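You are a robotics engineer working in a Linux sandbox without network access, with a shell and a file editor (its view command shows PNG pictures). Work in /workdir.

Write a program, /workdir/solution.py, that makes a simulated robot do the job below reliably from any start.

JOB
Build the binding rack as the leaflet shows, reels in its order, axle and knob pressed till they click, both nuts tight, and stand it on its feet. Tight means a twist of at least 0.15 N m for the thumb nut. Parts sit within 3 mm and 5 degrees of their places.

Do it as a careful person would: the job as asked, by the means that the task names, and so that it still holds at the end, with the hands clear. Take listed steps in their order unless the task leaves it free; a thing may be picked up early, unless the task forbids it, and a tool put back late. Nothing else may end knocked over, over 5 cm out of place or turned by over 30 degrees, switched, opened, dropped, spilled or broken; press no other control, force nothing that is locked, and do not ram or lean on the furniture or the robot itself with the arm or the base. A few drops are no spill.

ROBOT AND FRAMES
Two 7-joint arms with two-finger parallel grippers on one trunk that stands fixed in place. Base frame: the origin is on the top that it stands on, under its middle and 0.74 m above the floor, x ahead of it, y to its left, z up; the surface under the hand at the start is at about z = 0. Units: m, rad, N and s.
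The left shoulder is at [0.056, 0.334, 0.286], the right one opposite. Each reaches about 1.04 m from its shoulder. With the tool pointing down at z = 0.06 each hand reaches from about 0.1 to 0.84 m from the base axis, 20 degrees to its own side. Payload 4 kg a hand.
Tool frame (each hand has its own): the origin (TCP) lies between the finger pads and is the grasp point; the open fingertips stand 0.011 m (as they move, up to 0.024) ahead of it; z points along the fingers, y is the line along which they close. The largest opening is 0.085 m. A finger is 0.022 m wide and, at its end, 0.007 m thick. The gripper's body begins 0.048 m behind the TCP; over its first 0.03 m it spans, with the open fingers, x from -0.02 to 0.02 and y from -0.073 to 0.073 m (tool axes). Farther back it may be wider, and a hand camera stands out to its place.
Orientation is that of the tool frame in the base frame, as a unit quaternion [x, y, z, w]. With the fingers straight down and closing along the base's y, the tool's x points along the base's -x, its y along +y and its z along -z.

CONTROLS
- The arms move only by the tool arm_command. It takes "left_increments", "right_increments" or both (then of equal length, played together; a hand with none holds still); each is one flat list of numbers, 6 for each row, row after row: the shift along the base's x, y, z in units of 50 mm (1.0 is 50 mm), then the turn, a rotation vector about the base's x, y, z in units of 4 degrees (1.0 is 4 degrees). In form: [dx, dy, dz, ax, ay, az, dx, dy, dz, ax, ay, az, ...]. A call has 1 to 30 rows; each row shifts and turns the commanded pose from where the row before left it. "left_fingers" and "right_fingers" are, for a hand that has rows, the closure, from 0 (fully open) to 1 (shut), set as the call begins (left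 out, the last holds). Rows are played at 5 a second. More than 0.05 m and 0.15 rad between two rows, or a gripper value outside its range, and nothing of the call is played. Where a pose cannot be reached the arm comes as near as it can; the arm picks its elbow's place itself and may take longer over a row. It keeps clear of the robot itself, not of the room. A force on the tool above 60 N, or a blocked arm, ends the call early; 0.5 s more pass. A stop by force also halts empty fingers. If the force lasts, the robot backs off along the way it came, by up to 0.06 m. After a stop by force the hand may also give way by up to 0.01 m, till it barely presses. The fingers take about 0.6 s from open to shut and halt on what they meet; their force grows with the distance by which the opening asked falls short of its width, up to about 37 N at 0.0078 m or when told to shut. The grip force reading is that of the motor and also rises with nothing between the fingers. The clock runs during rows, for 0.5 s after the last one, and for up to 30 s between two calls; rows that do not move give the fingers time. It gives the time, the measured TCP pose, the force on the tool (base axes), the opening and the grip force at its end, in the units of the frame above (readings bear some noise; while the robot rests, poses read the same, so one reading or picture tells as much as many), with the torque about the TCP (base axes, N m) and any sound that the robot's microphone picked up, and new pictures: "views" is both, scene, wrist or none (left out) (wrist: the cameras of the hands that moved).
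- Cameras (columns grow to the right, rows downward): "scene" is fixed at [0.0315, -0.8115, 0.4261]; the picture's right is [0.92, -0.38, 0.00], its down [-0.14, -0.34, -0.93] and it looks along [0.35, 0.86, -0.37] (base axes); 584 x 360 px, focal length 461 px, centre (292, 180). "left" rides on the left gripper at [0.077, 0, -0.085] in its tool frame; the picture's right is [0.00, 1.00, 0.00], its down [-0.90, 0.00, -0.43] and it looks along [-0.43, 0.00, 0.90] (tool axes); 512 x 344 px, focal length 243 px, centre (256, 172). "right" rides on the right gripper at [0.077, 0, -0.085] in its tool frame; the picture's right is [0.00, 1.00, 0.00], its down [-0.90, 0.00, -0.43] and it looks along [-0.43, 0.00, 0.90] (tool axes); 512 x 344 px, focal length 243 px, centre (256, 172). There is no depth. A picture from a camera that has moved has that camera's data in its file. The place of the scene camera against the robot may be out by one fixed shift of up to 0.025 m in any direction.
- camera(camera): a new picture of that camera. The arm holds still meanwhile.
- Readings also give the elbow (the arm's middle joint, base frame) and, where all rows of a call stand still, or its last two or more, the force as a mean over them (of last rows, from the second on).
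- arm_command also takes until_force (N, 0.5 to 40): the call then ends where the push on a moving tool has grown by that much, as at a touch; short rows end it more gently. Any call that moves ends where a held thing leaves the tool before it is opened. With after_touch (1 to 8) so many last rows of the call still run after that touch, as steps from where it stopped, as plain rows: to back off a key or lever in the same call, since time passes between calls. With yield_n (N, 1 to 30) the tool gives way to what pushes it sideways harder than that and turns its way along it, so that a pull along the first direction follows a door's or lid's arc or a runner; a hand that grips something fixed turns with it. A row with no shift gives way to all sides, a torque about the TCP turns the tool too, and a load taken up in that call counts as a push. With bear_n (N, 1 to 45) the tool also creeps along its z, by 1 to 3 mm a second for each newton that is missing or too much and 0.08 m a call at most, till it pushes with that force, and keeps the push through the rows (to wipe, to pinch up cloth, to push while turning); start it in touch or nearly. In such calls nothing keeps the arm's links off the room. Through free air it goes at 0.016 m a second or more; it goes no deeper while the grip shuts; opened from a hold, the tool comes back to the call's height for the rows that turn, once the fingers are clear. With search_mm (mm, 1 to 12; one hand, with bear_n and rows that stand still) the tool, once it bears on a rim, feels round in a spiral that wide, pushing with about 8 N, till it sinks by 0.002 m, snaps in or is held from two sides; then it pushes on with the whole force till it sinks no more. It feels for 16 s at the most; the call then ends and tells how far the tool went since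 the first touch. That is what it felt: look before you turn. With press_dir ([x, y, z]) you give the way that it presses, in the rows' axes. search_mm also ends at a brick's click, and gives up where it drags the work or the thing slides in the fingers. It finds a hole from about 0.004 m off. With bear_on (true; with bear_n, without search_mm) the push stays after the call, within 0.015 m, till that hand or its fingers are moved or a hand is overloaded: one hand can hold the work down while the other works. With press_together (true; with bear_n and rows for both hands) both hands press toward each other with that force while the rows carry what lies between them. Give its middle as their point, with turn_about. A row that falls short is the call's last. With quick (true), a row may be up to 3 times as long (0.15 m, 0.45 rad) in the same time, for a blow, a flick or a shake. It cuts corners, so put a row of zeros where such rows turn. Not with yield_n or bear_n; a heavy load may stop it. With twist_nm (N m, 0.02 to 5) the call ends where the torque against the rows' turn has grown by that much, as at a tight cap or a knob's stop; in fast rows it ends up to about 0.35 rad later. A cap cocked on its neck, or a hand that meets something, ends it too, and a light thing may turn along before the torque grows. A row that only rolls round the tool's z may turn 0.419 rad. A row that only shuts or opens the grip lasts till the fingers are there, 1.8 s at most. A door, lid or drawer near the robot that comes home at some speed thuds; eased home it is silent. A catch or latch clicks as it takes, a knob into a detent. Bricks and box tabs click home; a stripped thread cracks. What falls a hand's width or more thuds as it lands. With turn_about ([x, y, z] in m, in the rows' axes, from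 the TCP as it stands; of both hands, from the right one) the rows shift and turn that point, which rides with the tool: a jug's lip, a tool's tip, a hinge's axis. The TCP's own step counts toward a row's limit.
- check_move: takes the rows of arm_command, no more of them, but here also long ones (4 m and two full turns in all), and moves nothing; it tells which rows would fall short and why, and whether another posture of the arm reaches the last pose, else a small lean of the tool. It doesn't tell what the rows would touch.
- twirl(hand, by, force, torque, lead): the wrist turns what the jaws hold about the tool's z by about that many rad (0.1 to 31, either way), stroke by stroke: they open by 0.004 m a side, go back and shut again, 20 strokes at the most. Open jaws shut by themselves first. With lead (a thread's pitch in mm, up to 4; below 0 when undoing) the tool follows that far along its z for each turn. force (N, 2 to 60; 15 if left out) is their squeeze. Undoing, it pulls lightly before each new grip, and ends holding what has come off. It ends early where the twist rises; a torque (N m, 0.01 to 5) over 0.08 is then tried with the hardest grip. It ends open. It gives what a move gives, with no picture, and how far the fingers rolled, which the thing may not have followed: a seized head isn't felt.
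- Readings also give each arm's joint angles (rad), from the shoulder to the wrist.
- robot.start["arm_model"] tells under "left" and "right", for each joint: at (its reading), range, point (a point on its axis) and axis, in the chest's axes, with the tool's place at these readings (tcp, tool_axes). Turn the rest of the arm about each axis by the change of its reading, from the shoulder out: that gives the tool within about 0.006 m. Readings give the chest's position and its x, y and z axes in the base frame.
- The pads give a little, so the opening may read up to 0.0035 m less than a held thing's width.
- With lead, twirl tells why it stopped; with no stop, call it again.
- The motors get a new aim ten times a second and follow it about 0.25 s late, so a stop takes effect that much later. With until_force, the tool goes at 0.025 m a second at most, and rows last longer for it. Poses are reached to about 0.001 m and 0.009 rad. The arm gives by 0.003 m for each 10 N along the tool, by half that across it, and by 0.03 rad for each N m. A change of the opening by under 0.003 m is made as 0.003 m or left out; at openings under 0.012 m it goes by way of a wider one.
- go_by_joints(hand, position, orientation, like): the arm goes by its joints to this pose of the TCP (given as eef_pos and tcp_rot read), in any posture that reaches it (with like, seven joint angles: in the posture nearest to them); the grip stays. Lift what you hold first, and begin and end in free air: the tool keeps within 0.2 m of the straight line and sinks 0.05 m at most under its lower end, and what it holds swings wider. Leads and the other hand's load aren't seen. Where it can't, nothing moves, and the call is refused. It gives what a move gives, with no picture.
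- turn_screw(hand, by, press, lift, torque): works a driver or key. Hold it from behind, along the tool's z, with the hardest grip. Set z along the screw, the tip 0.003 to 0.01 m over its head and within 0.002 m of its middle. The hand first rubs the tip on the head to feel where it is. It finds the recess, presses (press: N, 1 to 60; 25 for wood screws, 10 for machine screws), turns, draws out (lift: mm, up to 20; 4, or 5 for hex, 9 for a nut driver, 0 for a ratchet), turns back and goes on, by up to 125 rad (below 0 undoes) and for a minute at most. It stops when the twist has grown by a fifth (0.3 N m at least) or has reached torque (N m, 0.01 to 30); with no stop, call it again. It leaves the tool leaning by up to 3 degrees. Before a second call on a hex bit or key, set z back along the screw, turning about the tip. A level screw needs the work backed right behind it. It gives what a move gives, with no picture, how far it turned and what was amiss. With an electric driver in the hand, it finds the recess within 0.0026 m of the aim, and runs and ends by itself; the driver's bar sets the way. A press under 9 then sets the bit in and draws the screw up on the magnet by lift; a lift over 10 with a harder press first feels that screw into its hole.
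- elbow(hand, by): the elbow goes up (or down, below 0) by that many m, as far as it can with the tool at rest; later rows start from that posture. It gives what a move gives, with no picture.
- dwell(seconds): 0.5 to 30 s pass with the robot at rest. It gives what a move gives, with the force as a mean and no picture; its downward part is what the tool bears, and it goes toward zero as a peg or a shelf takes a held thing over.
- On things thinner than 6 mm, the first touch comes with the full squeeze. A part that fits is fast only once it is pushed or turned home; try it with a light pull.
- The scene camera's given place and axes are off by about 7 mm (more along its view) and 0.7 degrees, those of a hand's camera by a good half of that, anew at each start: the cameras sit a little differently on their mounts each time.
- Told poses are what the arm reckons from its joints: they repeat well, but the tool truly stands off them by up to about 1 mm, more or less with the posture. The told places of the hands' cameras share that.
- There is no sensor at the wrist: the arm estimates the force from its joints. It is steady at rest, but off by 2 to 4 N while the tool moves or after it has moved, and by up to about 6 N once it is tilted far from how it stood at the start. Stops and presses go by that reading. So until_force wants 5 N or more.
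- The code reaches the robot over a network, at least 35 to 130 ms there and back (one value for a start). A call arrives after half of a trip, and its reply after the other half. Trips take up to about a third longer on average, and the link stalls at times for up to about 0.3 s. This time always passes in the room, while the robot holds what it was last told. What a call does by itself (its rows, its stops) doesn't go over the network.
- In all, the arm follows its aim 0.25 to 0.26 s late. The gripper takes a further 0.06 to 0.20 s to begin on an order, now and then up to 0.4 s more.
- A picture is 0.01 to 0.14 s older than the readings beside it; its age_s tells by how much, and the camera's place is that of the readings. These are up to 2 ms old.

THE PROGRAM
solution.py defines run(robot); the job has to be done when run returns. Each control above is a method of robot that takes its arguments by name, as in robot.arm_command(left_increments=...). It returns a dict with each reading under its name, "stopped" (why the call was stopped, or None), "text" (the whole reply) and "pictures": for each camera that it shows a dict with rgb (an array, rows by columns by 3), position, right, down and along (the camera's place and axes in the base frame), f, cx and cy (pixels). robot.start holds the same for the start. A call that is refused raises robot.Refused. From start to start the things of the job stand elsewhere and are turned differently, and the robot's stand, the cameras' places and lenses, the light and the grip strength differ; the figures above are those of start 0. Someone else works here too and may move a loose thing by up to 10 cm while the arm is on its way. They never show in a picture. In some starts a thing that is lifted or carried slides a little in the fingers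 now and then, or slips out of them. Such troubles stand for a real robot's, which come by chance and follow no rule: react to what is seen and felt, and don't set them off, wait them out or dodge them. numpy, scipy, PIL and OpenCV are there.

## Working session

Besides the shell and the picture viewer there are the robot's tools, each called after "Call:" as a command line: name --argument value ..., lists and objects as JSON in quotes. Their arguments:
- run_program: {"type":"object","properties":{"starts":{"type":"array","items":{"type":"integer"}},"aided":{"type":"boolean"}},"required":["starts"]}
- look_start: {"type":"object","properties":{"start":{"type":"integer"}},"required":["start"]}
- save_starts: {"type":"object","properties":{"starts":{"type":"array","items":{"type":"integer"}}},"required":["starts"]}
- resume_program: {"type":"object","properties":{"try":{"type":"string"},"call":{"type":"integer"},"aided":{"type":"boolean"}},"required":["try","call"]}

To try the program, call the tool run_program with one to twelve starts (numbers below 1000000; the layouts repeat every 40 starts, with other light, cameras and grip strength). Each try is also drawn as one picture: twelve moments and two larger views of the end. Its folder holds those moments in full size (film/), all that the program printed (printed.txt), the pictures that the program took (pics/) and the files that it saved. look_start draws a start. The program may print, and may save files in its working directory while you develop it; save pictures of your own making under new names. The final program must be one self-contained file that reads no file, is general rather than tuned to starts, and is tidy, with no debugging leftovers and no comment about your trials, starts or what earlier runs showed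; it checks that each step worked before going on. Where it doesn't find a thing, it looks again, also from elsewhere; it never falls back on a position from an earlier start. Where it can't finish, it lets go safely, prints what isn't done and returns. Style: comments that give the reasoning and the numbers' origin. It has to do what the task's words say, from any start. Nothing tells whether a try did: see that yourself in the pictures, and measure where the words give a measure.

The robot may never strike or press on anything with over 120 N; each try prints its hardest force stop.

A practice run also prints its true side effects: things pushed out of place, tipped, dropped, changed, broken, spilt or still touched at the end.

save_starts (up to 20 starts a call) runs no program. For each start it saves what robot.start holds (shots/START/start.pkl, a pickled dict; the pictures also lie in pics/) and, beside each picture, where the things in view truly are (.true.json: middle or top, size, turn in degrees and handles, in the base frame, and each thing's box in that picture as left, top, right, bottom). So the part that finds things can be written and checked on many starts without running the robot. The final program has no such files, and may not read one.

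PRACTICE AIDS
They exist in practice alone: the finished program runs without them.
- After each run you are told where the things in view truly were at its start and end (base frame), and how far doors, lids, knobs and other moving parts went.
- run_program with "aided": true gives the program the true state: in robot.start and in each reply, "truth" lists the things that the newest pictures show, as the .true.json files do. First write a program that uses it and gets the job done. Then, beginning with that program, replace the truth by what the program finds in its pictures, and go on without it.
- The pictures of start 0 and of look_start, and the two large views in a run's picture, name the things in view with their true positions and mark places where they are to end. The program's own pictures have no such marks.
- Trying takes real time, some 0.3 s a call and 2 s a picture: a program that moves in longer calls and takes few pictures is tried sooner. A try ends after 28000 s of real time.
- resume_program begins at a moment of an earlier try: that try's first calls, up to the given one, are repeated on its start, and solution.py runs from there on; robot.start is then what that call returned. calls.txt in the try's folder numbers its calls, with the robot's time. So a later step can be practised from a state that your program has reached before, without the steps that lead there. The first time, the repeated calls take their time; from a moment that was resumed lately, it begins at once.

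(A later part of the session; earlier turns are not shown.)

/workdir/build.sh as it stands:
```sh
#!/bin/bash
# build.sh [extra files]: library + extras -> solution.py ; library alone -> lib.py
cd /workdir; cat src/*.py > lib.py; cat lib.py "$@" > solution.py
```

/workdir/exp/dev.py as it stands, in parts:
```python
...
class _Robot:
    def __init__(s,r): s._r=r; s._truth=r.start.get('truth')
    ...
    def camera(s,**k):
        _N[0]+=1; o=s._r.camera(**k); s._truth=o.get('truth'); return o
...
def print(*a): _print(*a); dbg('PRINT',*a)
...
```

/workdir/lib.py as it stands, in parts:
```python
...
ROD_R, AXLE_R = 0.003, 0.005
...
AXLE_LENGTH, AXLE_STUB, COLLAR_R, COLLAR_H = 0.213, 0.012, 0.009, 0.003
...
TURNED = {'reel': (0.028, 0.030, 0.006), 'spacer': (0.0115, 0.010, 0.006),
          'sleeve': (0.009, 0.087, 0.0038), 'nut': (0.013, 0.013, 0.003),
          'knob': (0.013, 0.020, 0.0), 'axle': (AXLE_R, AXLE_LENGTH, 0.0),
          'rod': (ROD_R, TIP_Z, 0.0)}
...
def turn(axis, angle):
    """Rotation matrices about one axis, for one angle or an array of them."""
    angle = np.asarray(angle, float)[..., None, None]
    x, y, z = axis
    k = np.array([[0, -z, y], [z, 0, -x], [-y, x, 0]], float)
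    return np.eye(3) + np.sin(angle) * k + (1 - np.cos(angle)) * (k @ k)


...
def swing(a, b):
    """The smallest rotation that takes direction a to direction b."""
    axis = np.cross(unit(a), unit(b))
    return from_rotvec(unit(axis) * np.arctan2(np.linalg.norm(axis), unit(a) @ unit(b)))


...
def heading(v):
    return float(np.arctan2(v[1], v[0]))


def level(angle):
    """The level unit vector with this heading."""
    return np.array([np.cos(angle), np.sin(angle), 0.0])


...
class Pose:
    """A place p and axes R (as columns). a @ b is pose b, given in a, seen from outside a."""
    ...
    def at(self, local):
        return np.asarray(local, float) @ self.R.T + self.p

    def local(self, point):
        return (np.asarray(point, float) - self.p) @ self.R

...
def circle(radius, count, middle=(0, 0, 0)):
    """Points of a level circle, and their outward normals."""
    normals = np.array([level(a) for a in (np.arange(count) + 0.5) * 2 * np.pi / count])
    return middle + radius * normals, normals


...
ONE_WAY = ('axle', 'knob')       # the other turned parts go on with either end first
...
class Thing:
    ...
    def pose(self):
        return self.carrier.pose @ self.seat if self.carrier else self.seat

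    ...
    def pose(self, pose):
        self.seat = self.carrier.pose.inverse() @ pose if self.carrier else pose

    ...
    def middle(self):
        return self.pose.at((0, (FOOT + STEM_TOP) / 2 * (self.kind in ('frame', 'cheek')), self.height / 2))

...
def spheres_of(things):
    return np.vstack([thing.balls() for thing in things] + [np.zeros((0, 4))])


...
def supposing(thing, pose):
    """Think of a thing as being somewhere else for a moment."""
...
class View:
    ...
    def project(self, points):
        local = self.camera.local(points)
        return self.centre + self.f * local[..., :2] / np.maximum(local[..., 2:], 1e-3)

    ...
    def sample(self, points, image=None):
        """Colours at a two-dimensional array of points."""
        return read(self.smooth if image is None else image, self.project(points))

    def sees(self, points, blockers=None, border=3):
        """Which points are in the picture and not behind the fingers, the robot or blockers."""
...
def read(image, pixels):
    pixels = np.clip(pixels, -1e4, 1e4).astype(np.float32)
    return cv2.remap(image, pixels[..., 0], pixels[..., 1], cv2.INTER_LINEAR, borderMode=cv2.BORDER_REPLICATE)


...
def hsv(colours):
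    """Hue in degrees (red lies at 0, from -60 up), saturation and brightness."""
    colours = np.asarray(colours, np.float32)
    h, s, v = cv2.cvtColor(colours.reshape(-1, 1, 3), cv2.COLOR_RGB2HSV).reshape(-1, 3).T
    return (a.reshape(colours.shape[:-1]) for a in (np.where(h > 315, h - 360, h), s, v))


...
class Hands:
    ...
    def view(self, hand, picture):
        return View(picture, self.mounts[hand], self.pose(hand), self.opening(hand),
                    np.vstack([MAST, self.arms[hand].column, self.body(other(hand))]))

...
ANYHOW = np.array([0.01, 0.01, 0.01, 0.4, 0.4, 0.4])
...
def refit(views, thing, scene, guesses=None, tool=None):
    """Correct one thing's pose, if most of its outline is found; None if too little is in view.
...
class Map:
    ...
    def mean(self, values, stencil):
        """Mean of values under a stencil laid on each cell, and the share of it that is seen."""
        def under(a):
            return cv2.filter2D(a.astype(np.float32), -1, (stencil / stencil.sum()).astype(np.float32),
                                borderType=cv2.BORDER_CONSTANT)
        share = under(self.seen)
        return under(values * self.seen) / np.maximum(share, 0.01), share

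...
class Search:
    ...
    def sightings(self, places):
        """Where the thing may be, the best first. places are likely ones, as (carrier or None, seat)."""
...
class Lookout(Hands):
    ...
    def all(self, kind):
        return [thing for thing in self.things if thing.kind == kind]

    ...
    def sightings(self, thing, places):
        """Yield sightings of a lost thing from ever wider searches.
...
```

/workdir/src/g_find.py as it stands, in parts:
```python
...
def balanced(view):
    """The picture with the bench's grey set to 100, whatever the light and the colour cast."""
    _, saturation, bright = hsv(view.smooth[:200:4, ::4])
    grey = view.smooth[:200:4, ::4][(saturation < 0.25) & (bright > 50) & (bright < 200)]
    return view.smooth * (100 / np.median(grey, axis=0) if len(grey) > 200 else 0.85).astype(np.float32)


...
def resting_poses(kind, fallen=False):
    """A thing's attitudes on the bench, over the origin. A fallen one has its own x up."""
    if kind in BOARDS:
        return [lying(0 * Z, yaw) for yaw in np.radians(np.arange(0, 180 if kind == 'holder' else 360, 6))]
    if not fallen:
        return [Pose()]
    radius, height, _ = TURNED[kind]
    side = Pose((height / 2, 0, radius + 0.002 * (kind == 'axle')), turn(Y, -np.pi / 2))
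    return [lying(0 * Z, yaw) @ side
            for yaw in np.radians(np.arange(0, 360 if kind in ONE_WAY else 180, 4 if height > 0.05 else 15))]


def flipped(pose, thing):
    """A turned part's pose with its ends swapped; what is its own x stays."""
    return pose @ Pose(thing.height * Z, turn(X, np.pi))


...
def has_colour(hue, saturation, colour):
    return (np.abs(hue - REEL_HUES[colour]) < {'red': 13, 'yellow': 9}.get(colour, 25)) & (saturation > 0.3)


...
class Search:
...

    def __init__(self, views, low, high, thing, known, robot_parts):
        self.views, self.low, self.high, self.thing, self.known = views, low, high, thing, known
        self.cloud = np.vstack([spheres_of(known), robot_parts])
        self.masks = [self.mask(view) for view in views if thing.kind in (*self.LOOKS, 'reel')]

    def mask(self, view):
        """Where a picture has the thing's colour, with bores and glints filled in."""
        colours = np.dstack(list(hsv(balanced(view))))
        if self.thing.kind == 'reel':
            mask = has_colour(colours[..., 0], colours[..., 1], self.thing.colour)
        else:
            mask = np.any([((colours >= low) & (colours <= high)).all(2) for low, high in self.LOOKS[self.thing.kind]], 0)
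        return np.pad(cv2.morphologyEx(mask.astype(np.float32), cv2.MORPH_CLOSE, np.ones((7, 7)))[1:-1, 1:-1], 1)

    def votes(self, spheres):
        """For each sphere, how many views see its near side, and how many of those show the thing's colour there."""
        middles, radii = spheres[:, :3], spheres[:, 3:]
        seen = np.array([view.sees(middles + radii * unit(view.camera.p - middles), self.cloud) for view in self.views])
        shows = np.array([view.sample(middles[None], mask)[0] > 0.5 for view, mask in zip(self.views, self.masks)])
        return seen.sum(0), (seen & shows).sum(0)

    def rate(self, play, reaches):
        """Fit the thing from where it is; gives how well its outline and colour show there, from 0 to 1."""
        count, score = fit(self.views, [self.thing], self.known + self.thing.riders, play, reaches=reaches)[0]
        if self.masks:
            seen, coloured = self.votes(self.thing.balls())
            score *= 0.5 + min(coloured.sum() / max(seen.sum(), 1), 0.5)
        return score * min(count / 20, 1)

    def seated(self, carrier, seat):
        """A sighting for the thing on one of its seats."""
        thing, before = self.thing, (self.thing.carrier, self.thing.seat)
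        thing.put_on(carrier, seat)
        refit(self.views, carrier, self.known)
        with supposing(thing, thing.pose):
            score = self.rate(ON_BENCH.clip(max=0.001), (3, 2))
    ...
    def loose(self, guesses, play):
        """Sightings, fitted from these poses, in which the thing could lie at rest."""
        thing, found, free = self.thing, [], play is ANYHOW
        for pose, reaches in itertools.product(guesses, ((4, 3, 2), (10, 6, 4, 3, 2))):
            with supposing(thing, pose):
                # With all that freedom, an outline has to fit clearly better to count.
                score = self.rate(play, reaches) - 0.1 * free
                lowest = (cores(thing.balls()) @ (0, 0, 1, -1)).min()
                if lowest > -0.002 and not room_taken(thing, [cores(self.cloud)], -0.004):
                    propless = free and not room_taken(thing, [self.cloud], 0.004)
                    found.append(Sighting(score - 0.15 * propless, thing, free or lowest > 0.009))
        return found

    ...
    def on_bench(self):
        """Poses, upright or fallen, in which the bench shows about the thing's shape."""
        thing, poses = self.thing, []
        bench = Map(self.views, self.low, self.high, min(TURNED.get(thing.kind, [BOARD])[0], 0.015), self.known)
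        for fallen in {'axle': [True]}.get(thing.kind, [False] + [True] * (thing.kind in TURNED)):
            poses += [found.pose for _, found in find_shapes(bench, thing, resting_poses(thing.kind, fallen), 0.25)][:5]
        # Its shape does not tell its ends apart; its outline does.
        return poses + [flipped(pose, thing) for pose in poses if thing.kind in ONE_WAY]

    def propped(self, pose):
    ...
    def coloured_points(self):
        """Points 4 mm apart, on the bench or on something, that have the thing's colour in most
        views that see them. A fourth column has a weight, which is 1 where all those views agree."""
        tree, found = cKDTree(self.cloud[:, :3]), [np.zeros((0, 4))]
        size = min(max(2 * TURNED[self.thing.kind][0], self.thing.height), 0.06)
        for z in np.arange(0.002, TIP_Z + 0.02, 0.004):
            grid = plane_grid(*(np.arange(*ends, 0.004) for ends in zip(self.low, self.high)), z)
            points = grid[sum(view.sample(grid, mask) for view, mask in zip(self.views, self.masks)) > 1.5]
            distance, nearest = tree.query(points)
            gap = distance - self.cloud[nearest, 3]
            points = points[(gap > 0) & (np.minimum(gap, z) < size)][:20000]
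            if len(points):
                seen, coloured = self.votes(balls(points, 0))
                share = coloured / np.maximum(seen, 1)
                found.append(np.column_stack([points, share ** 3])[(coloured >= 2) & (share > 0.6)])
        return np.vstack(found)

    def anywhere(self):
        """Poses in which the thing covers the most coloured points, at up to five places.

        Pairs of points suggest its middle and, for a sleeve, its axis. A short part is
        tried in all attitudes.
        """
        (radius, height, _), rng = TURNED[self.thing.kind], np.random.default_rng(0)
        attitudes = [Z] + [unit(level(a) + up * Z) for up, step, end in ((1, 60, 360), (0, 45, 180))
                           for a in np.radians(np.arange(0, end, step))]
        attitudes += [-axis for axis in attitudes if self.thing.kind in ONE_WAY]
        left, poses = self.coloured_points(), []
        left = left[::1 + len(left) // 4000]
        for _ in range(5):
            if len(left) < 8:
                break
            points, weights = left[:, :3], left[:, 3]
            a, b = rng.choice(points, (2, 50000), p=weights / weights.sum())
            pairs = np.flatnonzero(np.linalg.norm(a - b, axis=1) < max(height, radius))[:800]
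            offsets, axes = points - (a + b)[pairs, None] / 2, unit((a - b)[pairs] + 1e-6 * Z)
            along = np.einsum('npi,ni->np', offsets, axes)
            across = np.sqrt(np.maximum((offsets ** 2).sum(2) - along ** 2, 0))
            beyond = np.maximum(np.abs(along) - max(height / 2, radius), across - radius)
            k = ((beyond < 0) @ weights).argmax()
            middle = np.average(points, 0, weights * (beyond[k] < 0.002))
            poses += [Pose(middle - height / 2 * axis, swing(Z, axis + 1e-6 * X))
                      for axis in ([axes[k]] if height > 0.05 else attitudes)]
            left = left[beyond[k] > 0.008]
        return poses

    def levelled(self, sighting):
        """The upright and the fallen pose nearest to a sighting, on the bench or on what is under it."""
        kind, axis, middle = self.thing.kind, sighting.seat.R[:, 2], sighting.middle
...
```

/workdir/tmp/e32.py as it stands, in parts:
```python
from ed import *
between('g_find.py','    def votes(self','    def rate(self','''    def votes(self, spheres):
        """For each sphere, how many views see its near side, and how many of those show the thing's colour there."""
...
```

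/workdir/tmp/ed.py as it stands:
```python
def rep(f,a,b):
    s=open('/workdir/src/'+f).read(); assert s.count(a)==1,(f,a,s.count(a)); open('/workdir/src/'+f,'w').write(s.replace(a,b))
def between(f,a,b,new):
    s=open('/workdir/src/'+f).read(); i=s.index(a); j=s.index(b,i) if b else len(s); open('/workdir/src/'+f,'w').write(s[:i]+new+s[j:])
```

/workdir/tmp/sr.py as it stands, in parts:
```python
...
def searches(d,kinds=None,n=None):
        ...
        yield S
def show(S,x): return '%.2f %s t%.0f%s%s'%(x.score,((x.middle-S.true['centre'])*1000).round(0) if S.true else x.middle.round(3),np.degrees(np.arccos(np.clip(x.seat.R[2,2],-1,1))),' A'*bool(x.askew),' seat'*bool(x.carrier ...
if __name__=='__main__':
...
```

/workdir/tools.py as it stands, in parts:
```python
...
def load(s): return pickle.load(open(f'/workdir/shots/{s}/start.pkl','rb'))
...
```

View /workdir/tmp/a.png

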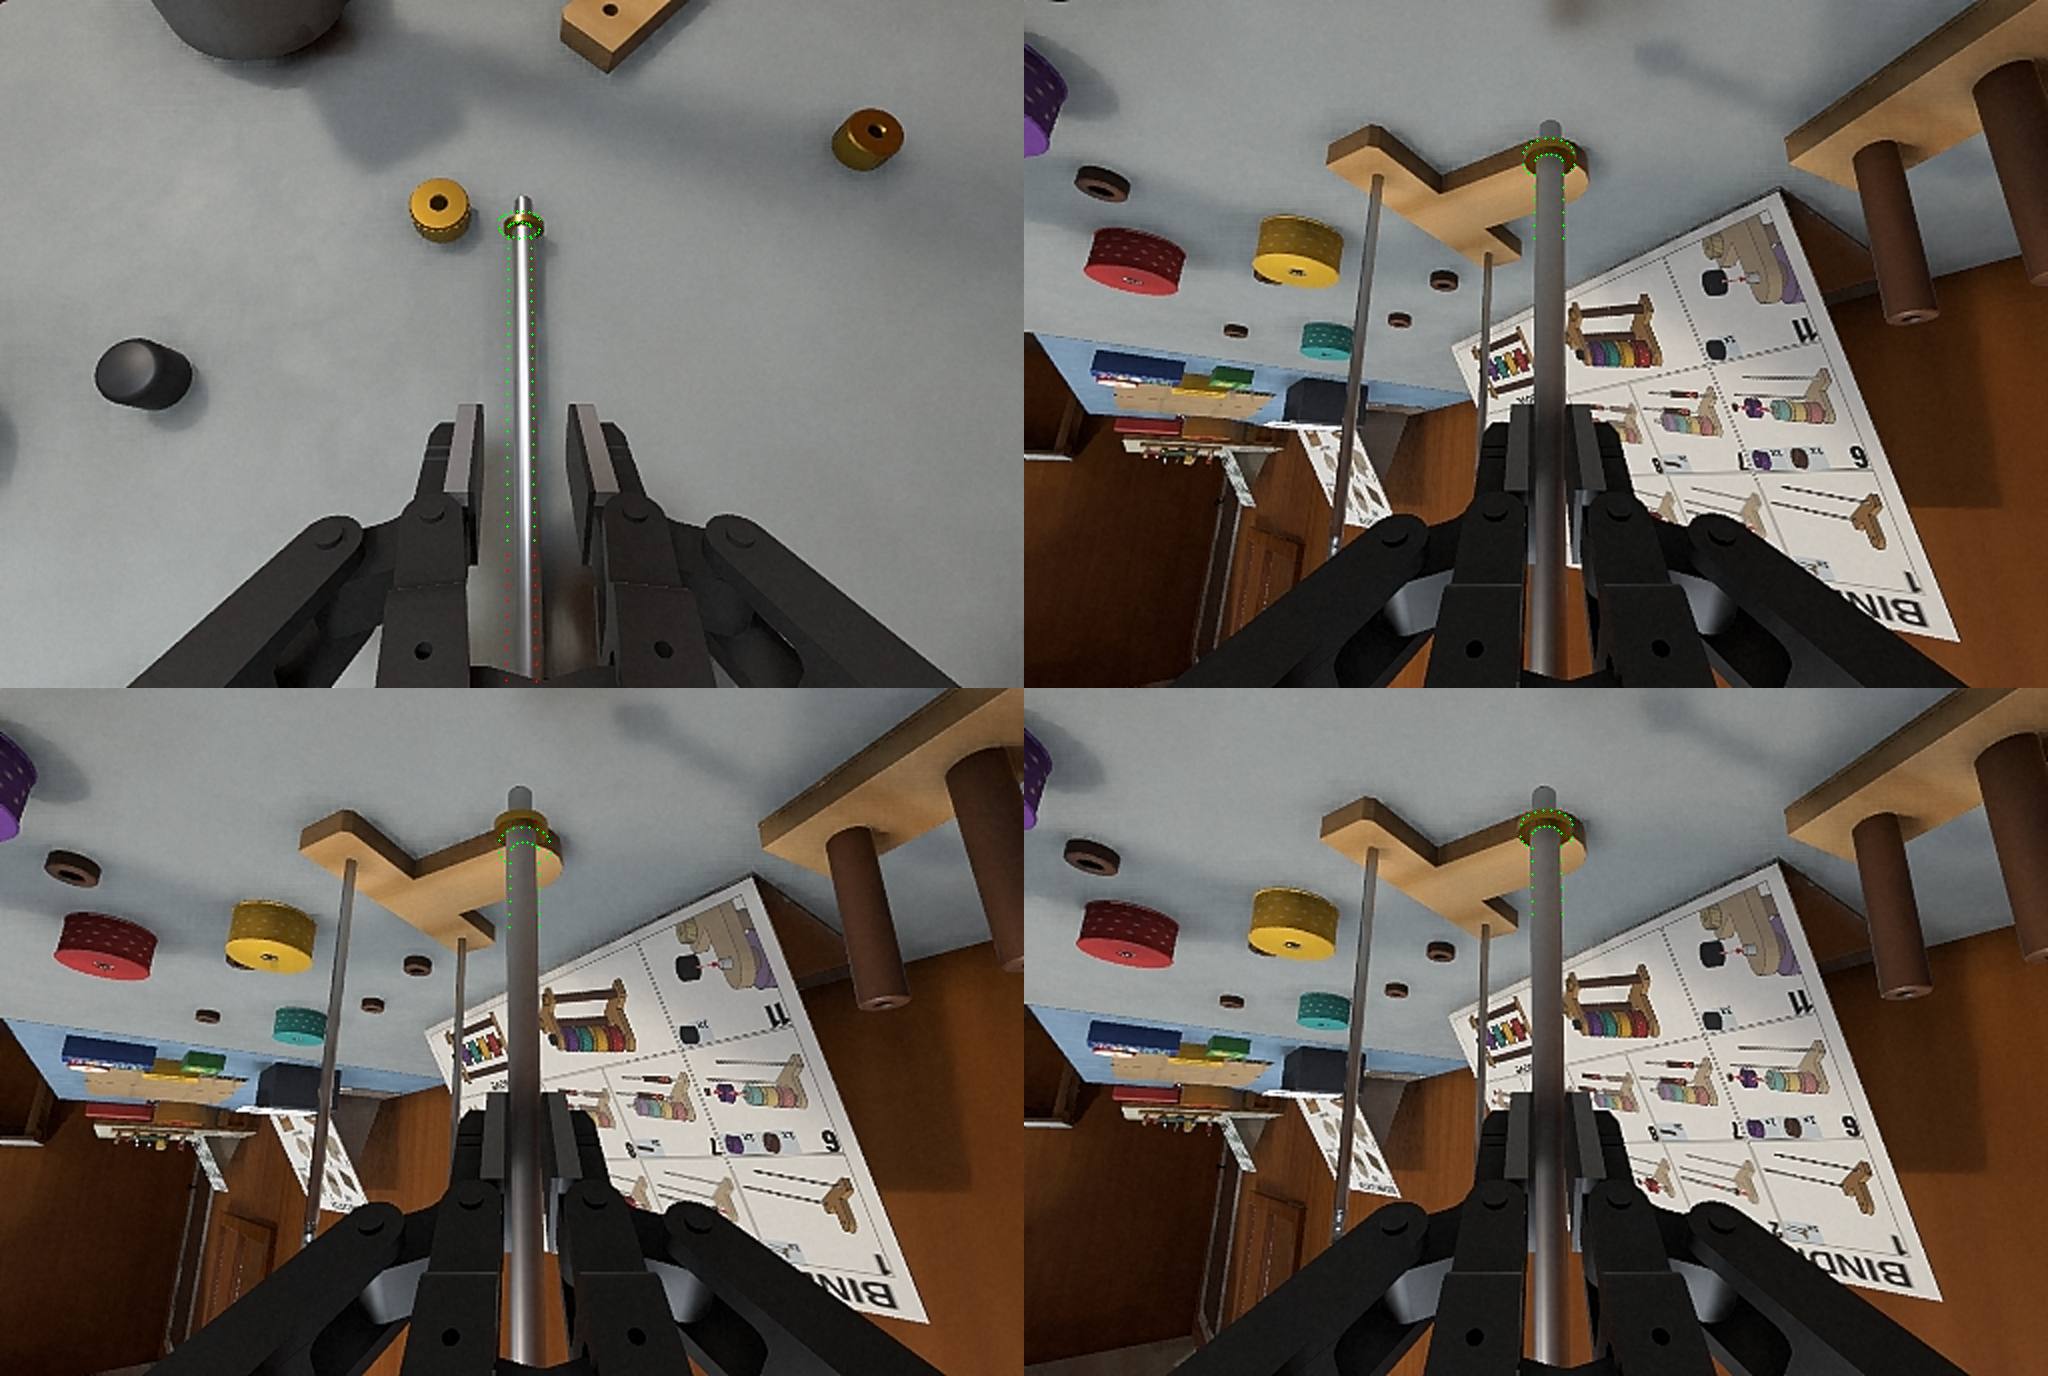

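```bash
cd /workdir/tmp && cat ed.py && cat > e1.py <<'E'
from ed import *
# resting pose of the axle
rep('g_find.py',"""    side = Pose((height / 2, 0, radius + 0.002 * (kind == 'axle')), turn(Y, -np.pi / 2))
""","""    # The axle lies on its collar and its tip.
    slope = (COLLAR_R - AXLE_R) / (AXLE_LENGTH - AXLE_STUB) * (kind == 'axle')
    side = Pose((height / 2, 0, radius + slope * height), turn(Y, -np.pi / 2 - slope))
""")
between('g_find.py',"    def __init__(self, views, low, high, thing, known, robot_parts):","    def votes(self",
'''    def __init__(self, views, low, high, thing, known, robot_parts):
        self.views, self.low, self.high, self.thing = views, low, high, thing
        # Whatever moved the thing may have moved its neighbours too.
        for near in known:
            if not near.carrier and near.kind != 'leaflet' and ((low < near.middle[:2]) & (near.middle[:2] < high)).all():
                near.lost = refit(views, near, known) is False
        self.known = [t for t in known if not (t.carrier or t).lost]
        self.cloud = np.vstack([spheres_of(self.known), robot_parts])
        self.masks = [self.mask(view) for view in views if thing.kind in TURNED]

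    def mask(self, view):
        """Where a picture has the thing's colour, with bores and glints filled in."""
        colours = np.dstack(list(hsv(balanced(view))))
        if self.thing.kind == 'axle':
            mask = self.streaks(view)
        elif self.thing.kind == 'reel':
            mask = has_colour(colours[..., 0], colours[..., 1], self.thing.colour)
        else:
            mask = np.any([((colours >= low) & (colours <= high)).all(2) for low, high in self.LOOKS[self.thing.kind]], 0)
        return np.pad(cv2.morphologyEx(mask.astype(np.float32), cv2.MORPH_CLOSE, np.ones((7, 7)))[1:-1, 1:-1], 1)

    def streaks(self, view):
        """Steel has no colour of its own. It shows as a narrow mark on the bench that no known thing accounts for."""
        rgb = balanced(view).clip(8, 255)
        around = cv2.medianBlur(rgb.astype(np.uint8), 21)
        _, saturation, bright = hsv(around)
        bench = cv2.erode(((saturation < 0.3) & (bright > 30)).astype(np.uint8), np.ones((7, 7)))
        depths = view.camera.local(self.cloud[:, :3])[:, 2]
        for pixel, radius, depth in zip(view.project(self.cloud[:, :3]), self.cloud[:, 3], depths):
            if depth > 0.05:
                cv2.circle(bench, pixel.round().astype(int).tolist(), round(view.f * radius / depth) + 3, 0, -1)
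        marked = cv2.blur(np.abs(np.log(rgb / around)).max(2), (3, 3)) > 0.12
        return marked & (bench > 0)

''')
rep('g_find.py',"""        size = min(max(2 * TURNED[self.thing.kind][0], self.thing.height), 0.06)
""","""        size = max(2 * TURNED[self.thing.kind][0], 0.7 * self.thing.height)
""")
rep('g_find.py',"""        Pairs of points suggest its middle and, for a sleeve, its axis. A short part is
        tried in all attitudes.
""","""        Pairs of points suggest its middle and its axis. A short part is tried in all
        attitudes. A long one may show only in part, so it is also tried from either end.
""")
rep('g_find.py',"""            poses += [Pose(middle - height / 2 * axis, swing(Z, axis + 1e-6 * X))
                      for axis in ([axes[k]] if height > 0.05 else attitudes)]
""","""            if height > 0.05:
                ends = np.percentile((points[beyond[k] < 0] - middle) @ axes[k], (1, 99))
                tries = [(middle + shift * axes[k], axes[k]) for shift in (0, *(ends + (height / 2, -height / 2)))]
            else:
                tries = [(middle, axis) for axis in attitudes]
            poses += [Pose(point - height / 2 * axis, swing(Z, axis + 1e-6 * X)) for point, axis in tries]
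""")
rep('g_find.py',"""        attitudes += [-axis for axis in attitudes if self.thing.kind in ONE_WAY]
""","")
rep('g_find.py',"""            left = left[beyond[k] > 0.008]
        return poses
""","""            left = left[beyond[k] > 0.008]
        return self.both_ways(poses)

    def both_ways(self, poses):
        """Neither shape nor colour tells the thing's ends apart; its outline has to."""
        return poses + [flipped(pose, self.thing) for pose in poses if self.thing.kind in ONE_WAY]
""")
rep('g_find.py',"""        # Its shape does not tell its ends apart; its outline does.
        return poses + [flipped(pose, thing) for pose in poses if thing.kind in ONE_WAY]
""","""        return self.both_ways(poses)
""")
rep('g_find.py',"""                score = self.rate(play, reaches) - 0.1 * free
""","""                score = self.rate(play, reaches) - 0.1 * free
                if thing.kind in TURNED and thing.kind not in ONE_WAY and thing.pose.R[2, 2] < -0.5:
                    thing.pose = flipped(thing.pose, thing)
""")
E
python e1.py && cd .. && ./build.sh exp/dev.py && sed -i "s/def show(S,x): return '%.2f %s t%.0f%s%s'/def show(S,x): return '%.2f %s t%.1f%s%s'/" tmp/sr.py && (timeout 500 ./py tmp/sr.py axle runs/029_start{13,17,18,19} > tmp/o1.txt & timeout 500 ./py tmp/sr.py axle runs/029_start{21,25,27} > tmp/o2.txt; wait; cat tmp/o1.txt tmp/o2.txt)
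```

```text
def rep(f,a,b):
    s=open('/workdir/src/'+f).read(); assert s.count(a)==1,(f,a,s.count(a)); open('/workdir/src/'+f,'w').write(s.replace(a,b))
def between(f,a,b,new):
    s=open('/workdir/src/'+f).read(); i=s.index(a); j=s.index(b,i) if b else len(s); open('/workdir/src/'+f,'w').write(s[:i]+new+s[j:])  File "/workdir/tmp/e1.py", line 69
    """Neither shape nor colour tells the thing's ends apart; its outline has to."""
                                               ^
SyntaxError: unterminated string literal (detected at line 69)
```

```bash
cd /workdir/tmp && python - <<'E'
s=open('e1.py').read()
s=s.replace('''"""Neither shape nor colour tells the thing's ends apart; its outline has to."""''','''\\"""Neither shape nor colour tells the thing's ends apart; its outline has to.\\"""''')
open('e1.py','w').write(s)
E
python e1.py && cd .. && ./build.sh exp/dev.py && (timeout 550 ./py tmp/sr.py axle runs/029_start{13,17,18,19} > tmp/o1.txt 2>&1 & timeout 550 ./py tmp/sr.py axle runs/029_start{25,27,21} > tmp/o2.txt 2>&1; wait; cat tmp/o1.txt tmp/o2.txt | cut -c10-)
```

```text
13 v201 axle size 0.34 ([0.393, 0.23, 0.021], 90) -> 0.77 [ 0. -1.  3.] t91 A | 0.59 [-19.   9.   1.] t90 A | 0.49 [-35.  17.   1.] t90 A cpu 5.3
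13 v210 axle size 0.34 ([0.393, 0.23, 0.021], 90) -> 0.80 [-1. -1.  3.] t89 A | 0.59 [-15.   6.   1.] t89 A | 0.49 [14. -4. 12.] t86 A cpu 4.4
13 v219 axle size 0.34 ([0.393, 0.23, 0.021], 90) -> 0.77 [13. -9.  3.] t91 A | 0.73 [-5.  1.  3.] t89 A | 0.64 [ 29. -18.   3.] t89 A cpu 4.7
13 v294 axle size 0.34 ([0.393, 0.23, 0.021], 90) -> 0.82 [-0. -2.  3.] t89 A | 0.71 [ 15. -10.   3.] t89 A cpu 4.8
13 v303 axle size 0.34 ([0.393, 0.23, 0.021], 90) -> 0.77 [-1. -2.  3.] t89 A | 0.45 [-30.  15.  -0.] t91 A cpu 4.7
17 v56 axle size 0.34 ([0.379, -0.215, 0.018], 97) -> 0.76 [-1.  1.  3.] t97 A | 0.67 [ -5. -14.   1.] t83 A | 0.57 [ 5. 28.  6.] t83 A cpu 3.4
17 v65 axle size 0.34 ([0.379, -0.215, 0.018], 97) -> 0.77 [ -4. -12.   1.] t83 A | 0.75 [-0.  3.  3.] t83 A | 0.63 [-10. -38.  -3.] t97 A cpu 3.9
17 v91 axle size 0.34 ([0.455, -0.079, 0.007], 91) -> 0.74 [-2.  2.  0.] t91 | 0.60 [ -2. -24.   0.] t89 | 0.50 [ 0. 18.  7.] t94 A cpu 3.7
17 v100 axle size 0.34 ([0.455, -0.079, 0.007], 91) -> 0.76 [-3.  1.  0.] t90 | 0.67 [-2. 18.  0.] t91 | 0.67 [ -2. -14.   2.] t88 A cpu 4.4
17 v146 axle size 0.34 ([0.28, 0.001, 0.007], 91) -> 0.68 [-1. -0.  0.] t91 | 0.61 [-20.  11.   0.] t89 cpu 3.7
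17 v157 axle size 0.34 ([0.28, 0.001, 0.007], 91) -> 0.78 [-1. -1.  0.] t91 | 0.64 [-16.   7.   0.] t89 | 0.45 [12. -8.  4.] t89 A cpu 3.3
17 v294 axle size 0.34 ([0.442, -0.183, 0.014], 95) -> 0.66 [-1.  1.  4.] t95 A | 0.58 [-15.  19.   6.] t89 A cpu 4.1
17 v303 axle size 0.34 ([0.442, -0.183, 0.014], 95) -> 0.77 [-1.  0.  4.] t96 A | 0.69 [  9. -14.   1.] t94 A | 0.54 [-22.  28.   7.] t96 A cpu 5.1
17 v333 axle size 0.34 ([0.442, -0.183, 0.014], 95) -> 0.67 [-11.  11.   2.] t92 A | 0.65 [-1.  1.  6.] t95 A | 0.62 [ 11. -15.   3.] t95 A cpu 4.0
17 v342 axle size 0.34 ([0.442, -0.183, 0.014], 95) -> 0.69 [-4.  1. -0.] t91 A | 0.65 [  7. -10.   4.] t86 A | 0.62 [-8. 14. 12.] t88 A cpu 3.9
17 v351 axle size 0.80 ([0.442, -0.183, 0.014], 95) -> 0.70 [-1. -1.  3.] t95 A | 0.69 [ 10. -16.   1.] t95 A | 0.69 [-9. 13.  9.] t86 A cpu 5.6
17 v360 axle size 0.34 ([0.442, -0.183, 0.014], 95) ->  cpu 0.9
17 v370 axle size 0.34 ([0.442, -0.183, 0.014], 95) ->  cpu 3.6
18 v48 axle size 0.34 ([0.508, 0.538, 0.016], 96) -> 0.51 [0. 0. 2.] t96 A cpu 4.5
18 v57 axle size 0.34 ([0.508, 0.538, 0.016], 96) -> 0.63 [1. 0. 3.] t97 A cpu 4.0
18 v350 axle size 0.34 ([0.508, 0.538, 0.016], 96) ->  cpu 3.2
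18 v359 axle size 0.34 ([0.508, 0.538, 0.016], 96) ->  cpu 3.7
19 v47 axle size 0.34 ([0.252, 0.425, 0.007], 91) -> 0.57 [ 13. -42.   0.] t89 cpu 3.1
19 v56 axle size 0.34 ([0.252, 0.425, 0.007], 91) ->  cpu 3.8
19 v300 axle size 0.34 ([0.251, 0.425, 0.007], 91) ->  cpu 3.9
19 v309 axle size 0.34 ([0.251, 0.425, 0.007], 91) ->  cpu 4.4
25 v50 axle size 0.34 ([0.463, 0.317, 0.11], 0) -> 0.75 [-1.  0.  1.] t0 seat cpu 4.5
25 v59 axle size 0.34 ([0.463, 0.317, 0.11], 0) -> 0.72 [-1.  0.  1.] t0 seat cpu 4.6
27 v46 axle size 0.34 ([0.422, 0.254, 0.107], 0) -> 0.69 [-0.  1. -1.] t0 cpu 4.7
27 v55 axle size 0.34 ([0.422, 0.254, 0.107], 0) -> 0.46 [-1.  0. -0.] t180 | 0.46 [-0.  0. 23.] t179 A cpu 4.4
27 v64 axle size 0.34 ([0.422, 0.254, 0.107], 0) -> 0.74 [-1.  1. -1.] t0 | 0.50 [-1.  1. 33.] t180 A cpu 4.7
27 v73 axle size 0.80 ([0.422, 0.254, 0.107], 0) -> 0.71 [-0.  1. -1.] t0 cpu 5.6
27 v82 axle size 0.34 ([0.422, 0.254, 0.107], 0) -> 0.87 [-1.  0. -1.] t0 cpu 3.1
27 v91 axle size 0.34 ([0.422, 0.254, 0.107], 0) -> 0.77 [-1.  1. -1.] t0 cpu 2.9
27 v102 axle size 1.17 ([0.422, 0.254, 0.107], 0) -> 0.60 [-206. -743. -100.] t89 | 0.50 [ 242. -463. -100.] t91 cpu 10.4
27 v127 axle size 0.34 ([0.422, 0.254, 0.107], 0) -> 0.62 [-1.  1. -1.] t0 cpu 4.8
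27 v138 axle size 0.34 ([0.422, 0.254, 0.107], 0) -> 0.56 [ 228. -465. -100.] t91 cpu 2.4
27 v155 axle size 0.34 ([0.422, 0.254, 0.107], 0) -> 0.67 [-1.  1. -1.] t0 cpu 4.3
27 v457 axle size 0.34 ([0.479, 0.197, 0.026], 86) ->  cpu 4.1
27 v466 axle size 0.34 ([0.479, 0.197, 0.026], 86) -> 0.52 [-3. -1. -2.] t89 A cpu 4.0
27 v475 axle size 0.34 ([0.479, 0.197, 0.026], 86) ->  cpu 3.9
27 v484 axle size 0.78 ([0.479, 0.197, 0.026], 86) ->  cpu 4.9
27 v494 axle size 0.34 ([0.479, 0.197, 0.026], 86) ->  cpu 3.5
21 v46 axle size 0.34 ([0.472, 0.494, 0.007], 91) -> 0.73 [-2. -1.  0.] t89 | 0.65 [  2. -28.   0.] t91 cpu 4.2
21 v55 axle size 0.34 ([0.472, 0.494, 0.007], 91) -> 0.82 [-2. -1.  0.] t90 | 0.68 [-3. 14.  3.] t90 A cpu 3.5
21 v81 axle size 0.34 ([0.506, 0.425, 0.007], 91) -> 0.79 [-1. -1.  0.] t91 | 0.67 [  5. -23.   0.] t91 | 0.51 [ 33. -89.   0.] t91 cpu 4.2
21 v90 axle size 0.34 ([0.506, 0.425, 0.007], 91) -> 0.77 [-2. -1.  0.] t90 cpu 4.7
21 v117 axle size 0.34 ([0.507, 0.41, 0.007], 91) -> 0.76 [-2. -1.  0.] t89 | 0.58 [ 11. -43.   0.] t89 cpu 4.9
21 v126 axle size 0.34 ([0.507, 0.41, 0.007], 91) -> 0.75 [-2. -2.  0.] t90 | 0.48 [ 18. -49.   0.] t91 cpu 4.9
21 v151 axle size 0.34 ([0.508, 0.393, 0.007], 91) -> 0.80 [-2. -2.  0.] t91 | 0.68 [  7. -29.   0.] t89 | 0.53 [ 14. -25.  21.] t87 A cpu 4.5
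21 v160 axle size 0.34 ([0.508, 0.393, 0.007], 91) -> 0.79 [-2. -2.  0.] t90 | 0.62 [-12.  33.   0.] t91 | 0.59 [-17.  49.   0.] t91 cpu 4.9
21 v185 axle size 0.34 ([0.511, 0.375, 0.007], 91) -> 0.80 [-2. -1.  0.] t91 | 0.59 [ 8. -5. 21.] t94 A | 0.46 [-1. 13. 13.] t83 A cpu 4.5
21 v194 axle size 0.34 ([0.511, 0.375, 0.007], 91) -> 0.78 [-2. -0.  0.] t90 | 0.60 [ 16. -39.  16.] t101 A | 0.57 [ 8. -7. 19.] t94 A cpu 4.9
21 v235 axle size 0.34 ([0.319, 0.049, 0.007], 91) -> 0.75 [-1.  1.  0.] t91 | 0.55 [-25. -13.   0.] t91 cpu 3.5
21 v244 axle size 0.34 ([0.319, 0.049, 0.007], 91) -> 0.73 [-1.  1.  0.] t91 cpu 3.7
21 v263 axle size 0.34 ([0.319, 0.049, 0.007], 91) -> 0.77 [-1.  0.  0.] t91 | 0.60 [-26. -14.   0.] t89 cpu 3.5
21 v272 axle size 0.34 ([0.319, 0.049, 0.007], 91) -> 0.75 [-1.  1.  0.] t91 | 0.59 [-17.  -9.   0.] t89 cpu 3.8
21 v281 axle size 0.80 ([0.319, 0.049, 0.007], 91) -> 0.85 [-1.  1.  0.] t91 | 0.68 [-31. -17.   0.] t89 | 0.47 [-16.  -9.   3.] t90 A cpu 5.7
21 v290 axle size 0.34 ([0.319, 0.049, 0.007], 91) ->  cpu 3.0
21 v299 axle size 0.34 ([0.319, 0.049, 0.007], 91) -> 0.79 [-1.  0.  0.] t91 | 0.64 [-15.  -7.   0.] t89 cpu 3.7
21 v318 axle size 0.34 ([0.319, 0.049, 0.007], 91) -> 0.75 [-1.  0.  0.] t91 | 0.63 [-23. -12.   0.] t89 | 0.56 [13.  8.  2.] t89 A cpu 3.1
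21 v327 axle size 0.34 ([0.319, 0.049, 0.007], 91) -> 0.74 [-1.  1.  0.] t91 | 0.58 [-19. -10.   0.] t89 cpu 3.1
21 v336 axle size 0.80 ([0.319, 0.049, 0.007], 91) -> 0.80 [-3. -1.  0.] t89 | 0.78 [12.  7.  0.] t89 | 0.72 [-17.  -9.   0.] t89 cpu 5.5
21 v345 axle size 0.34 ([0.319, 0.049, 0.007], 91) ->  cpu 2.9
21 v356 axle size 1.17 ([0.319, 0.049, 0.007], 91) -> 0.67 [-2. -0.  0.] t91 | 0.62 [-152. -489.    0.] t89 | 0.54 [ 320. -215.    0.] t89 cpu 9.2
21 v382 axle size 0.34 ([0.319, 0.049, 0.007], 91) -> 0.81 [ 342. -214.    0.] t91 | 0.60 [ 316. -214.   -0.] t90 cpu 2.1
```

```bash
cd /workdir && cat > tmp/w6.py <<'E'
from sr import *
# flip margins
cases=[(13,201),(13,210),(13,219),(13,303),(17,56),(17,65),(17,91),(17,100),(17,146),(17,157),(17,294),(17,303),(17,333),(18,57),(21,46),(21,55),(21,81),(21,90),(21,117),(21,126),(21,160),(21,194),(21,235),(21,336),(27,466)]
out=[]
for s,n in cases:
    S=next(searches('runs/029_start%d'%s,n=n)); R=S.sightings(S.places); b=min(R,key=lambda x:np.linalg.norm(x.middle-S.true['centre']))
    out.append((s,n,b.seat.p+((S.true['centre']-b.middle)@b.seat.R[:,2])*b.seat.R[:,2],b.seat.R))
pickle.dump(out,open('tmp/axles.pkl','wb'))
E
./py tmp/w6.py; cat > tmp/w7.py <<'E'
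from sr import *
def collar(S,pose):
    tot=[]
    for v in S.views:
        eye=pose.local(v.camera.p); rim=np.array([COLLAR_R*level(heading(eye)+a) for a in np.linspace(-0.5,0.5,5)])
        P=pose.at(rim[None]+np.outer([-0.005,0,0.005],Z)[:,None]+(AXLE_STUB+COLLAR_H/2)*Z)
        if v.sees(P[1],S.cloud).all():
            c=np.log(v.sample(P).clip(10)); y=c[...,1]-c[...,2]
            tot.append([np.minimum(np.linalg.norm(c[1]-c[0],axis=1),np.linalg.norm(c[1]-c[2],axis=1)).mean(),(y[1]-np.maximum(y[0],y[2])).mean()])
    return np.mean(tot,0) if tot else np.zeros(2)
for s,n,p,R in pickle.load(open('tmp/axles.pkl','rb')):
    S=next(searches('runs/029_start%d'%s,n=n)); t=S.thing; o=''
    for pose in sorted((Pose(p,R),flipped(Pose(p,R),t)),key=lambda p:p.p[1]):
        sh=np.arange(-0.025,0.026,0.001); C=np.array([collar(S,pose@Pose(d*Z)) for d in sh])
        with supposing(t,pose): r=S.rate(ANYHOW,(3,2,2))
        o+=' | end %s rate %.2f ridge %.2f@%+.0f yellow %.2f@%+.0f'%(pose.p[:2].round(2),r,C[:,0].max(),sh[C[:,0].argmax()]*1000,C[:,1].max(),sh[C[:,1].argmax()]*1000)
    print(s,n,o)
E
./py tmp/w7.py
```

```text
13 201  | end [0.49 0.18] rate 0.75 ridge 0.22@-14 yellow 0.03@-24 | end [0.3  0.28] rate 0.83 ridge 0.39@+6 yellow 0.08@+6
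13 210  | end [0.49 0.18] rate 0.75 ridge 0.26@-15 yellow 0.02@-23 | end [0.3  0.28] rate 0.83 ridge 0.38@+3 yellow 0.14@+3
13 219  | end [0.49 0.18] rate 0.74 ridge 0.20@-16 yellow 0.00@-5 | end [0.3  0.28] rate 0.84 ridge 0.52@+4 yellow 0.08@+5
13 303  | end [0.48 0.18] rate 0.77 ridge 0.20@-22 yellow 0.01@+21 | end [0.3  0.28] rate 0.84 ridge 0.55@+6 yellow 0.15@+5
17 56  | end [ 0.35 -0.32] rate 0.81 ridge 0.09@-4 yellow 0.00@-13 | end [ 0.4  -0.11] rate 0.87 ridge 0.77@-5 yellow 0.27@-4
17 65  | end [ 0.35 -0.32] rate 0.80 ridge 0.10@-4 yellow 0.00@+2 | end [ 0.4  -0.11] rate 0.86 ridge 0.56@-4 yellow 0.26@-3
17 91  | end [ 0.45 -0.19] rate 0.62 ridge 0.18@-16 yellow 0.00@+0 | end [0.45 0.03] rate 0.71 ridge 0.79@+0 yellow 0.46@+0
17 100  | end [ 0.45 -0.19] rate 0.67 ridge 0.11@-12 yellow 0.00@+15 | end [0.45 0.03] rate 0.76 ridge 0.56@+0 yellow 0.25@+0
17 146  | end [ 0.37 -0.05] rate 0.80 ridge 0.15@-13 yellow -0.00@-22 | end [0.19 0.05] rate 0.80 ridge 0.58@+2 yellow 0.17@+1
17 157  | end [ 0.37 -0.05] rate 0.80 ridge 0.09@-13 yellow 0.00@-16 | end [0.19 0.05] rate 0.83 ridge 0.30@+2 yellow 0.13@+1
17 294  | end [ 0.51 -0.27] rate 0.66 ridge 0.13@-18 yellow -0.00@-25 | end [ 0.38 -0.1 ] rate 0.76 ridge 0.39@-6 yellow 0.04@-4
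17 303  | end [ 0.5  -0.27] rate 0.75 ridge 0.14@-12 yellow -0.00@+15 | end [ 0.38 -0.1 ] rate 0.85 ridge 0.39@-3 yellow 0.07@-3
17 333  | end [ 0.51 -0.27] rate 0.75 ridge 0.15@-10 yellow 0.00@+10 | end [ 0.38 -0.1 ] rate 0.77 ridge 0.39@-5 yellow 0.14@-4
18 57  | end [0.48 0.44] rate 0.75 ridge 0.46@-5 yellow 0.06@-3 | end [0.53 0.64] rate 0.68 ridge 0.29@-4 yellow 0.00@+12
21 46  | end [0.49 0.39] rate 0.74 ridge 0.65@+1 yellow 0.27@+1 | end [0.45 0.6 ] rate 0.70 ridge 0.15@-4 yellow 0.01@-20
21 55  | end [0.49 0.39] rate 0.82 ridge 0.64@+1 yellow 0.24@+1 | end [0.45 0.6 ] rate 0.74 ridge 0.15@-8 yellow 0.01@+12
21 81  | end [0.53 0.32] rate 0.81 ridge 0.42@+1 yellow 0.22@+0 | end [0.47 0.53] rate 0.77 ridge 0.23@-11 yellow 0.01@+2
21 90  | end [0.53 0.32] rate 0.80 ridge 0.51@+0 yellow 0.24@+0 | end [0.47 0.53] rate 0.78 ridge 0.19@-11 yellow 0.00@+20
21 117  | end [0.54 0.31] rate 0.83 ridge 0.59@+1 yellow 0.25@+1 | end [0.47 0.51] rate 0.75 ridge 0.17@-8 yellow 0.00@-20
21 126  | end [0.54 0.31] rate 0.82 ridge 0.53@+1 yellow 0.22@+1 | end [0.47 0.51] rate 0.75 ridge 0.23@-11 yellow 0.01@+3
21 160  | end [0.54 0.29] rate 0.81 ridge 0.50@+1 yellow 0.21@+1 | end [0.47 0.49] rate 0.75 ridge 0.17@-8 yellow 0.00@-5
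21 194  | end [0.54 0.27] rate 0.81 ridge 0.52@+1 yellow 0.22@+1 | end [0.48 0.48] rate 0.78 ridge 0.17@-8 yellow 0.00@+19
21 235  | end [ 0.23 -0.  ] rate 0.78 ridge 0.41@+2 yellow 0.19@+1 | end [0.41 0.1 ] rate 0.71 ridge 0.13@-12 yellow 0.00@-3
21 336  | end [ 0.23 -0.  ] rate 0.80 ridge 0.36@-1 yellow 0.16@+0 | end [0.41 0.1 ] rate 0.78 ridge 0.15@-9 yellow -0.00@+18
27 466  | end [0.54 0.11] rate 0.58 ridge 0.20@-12 yellow 0.00@+18 | end [0.41 0.28] rate 0.59 ridge 0.35@+0 yellow 0.15@+0
```

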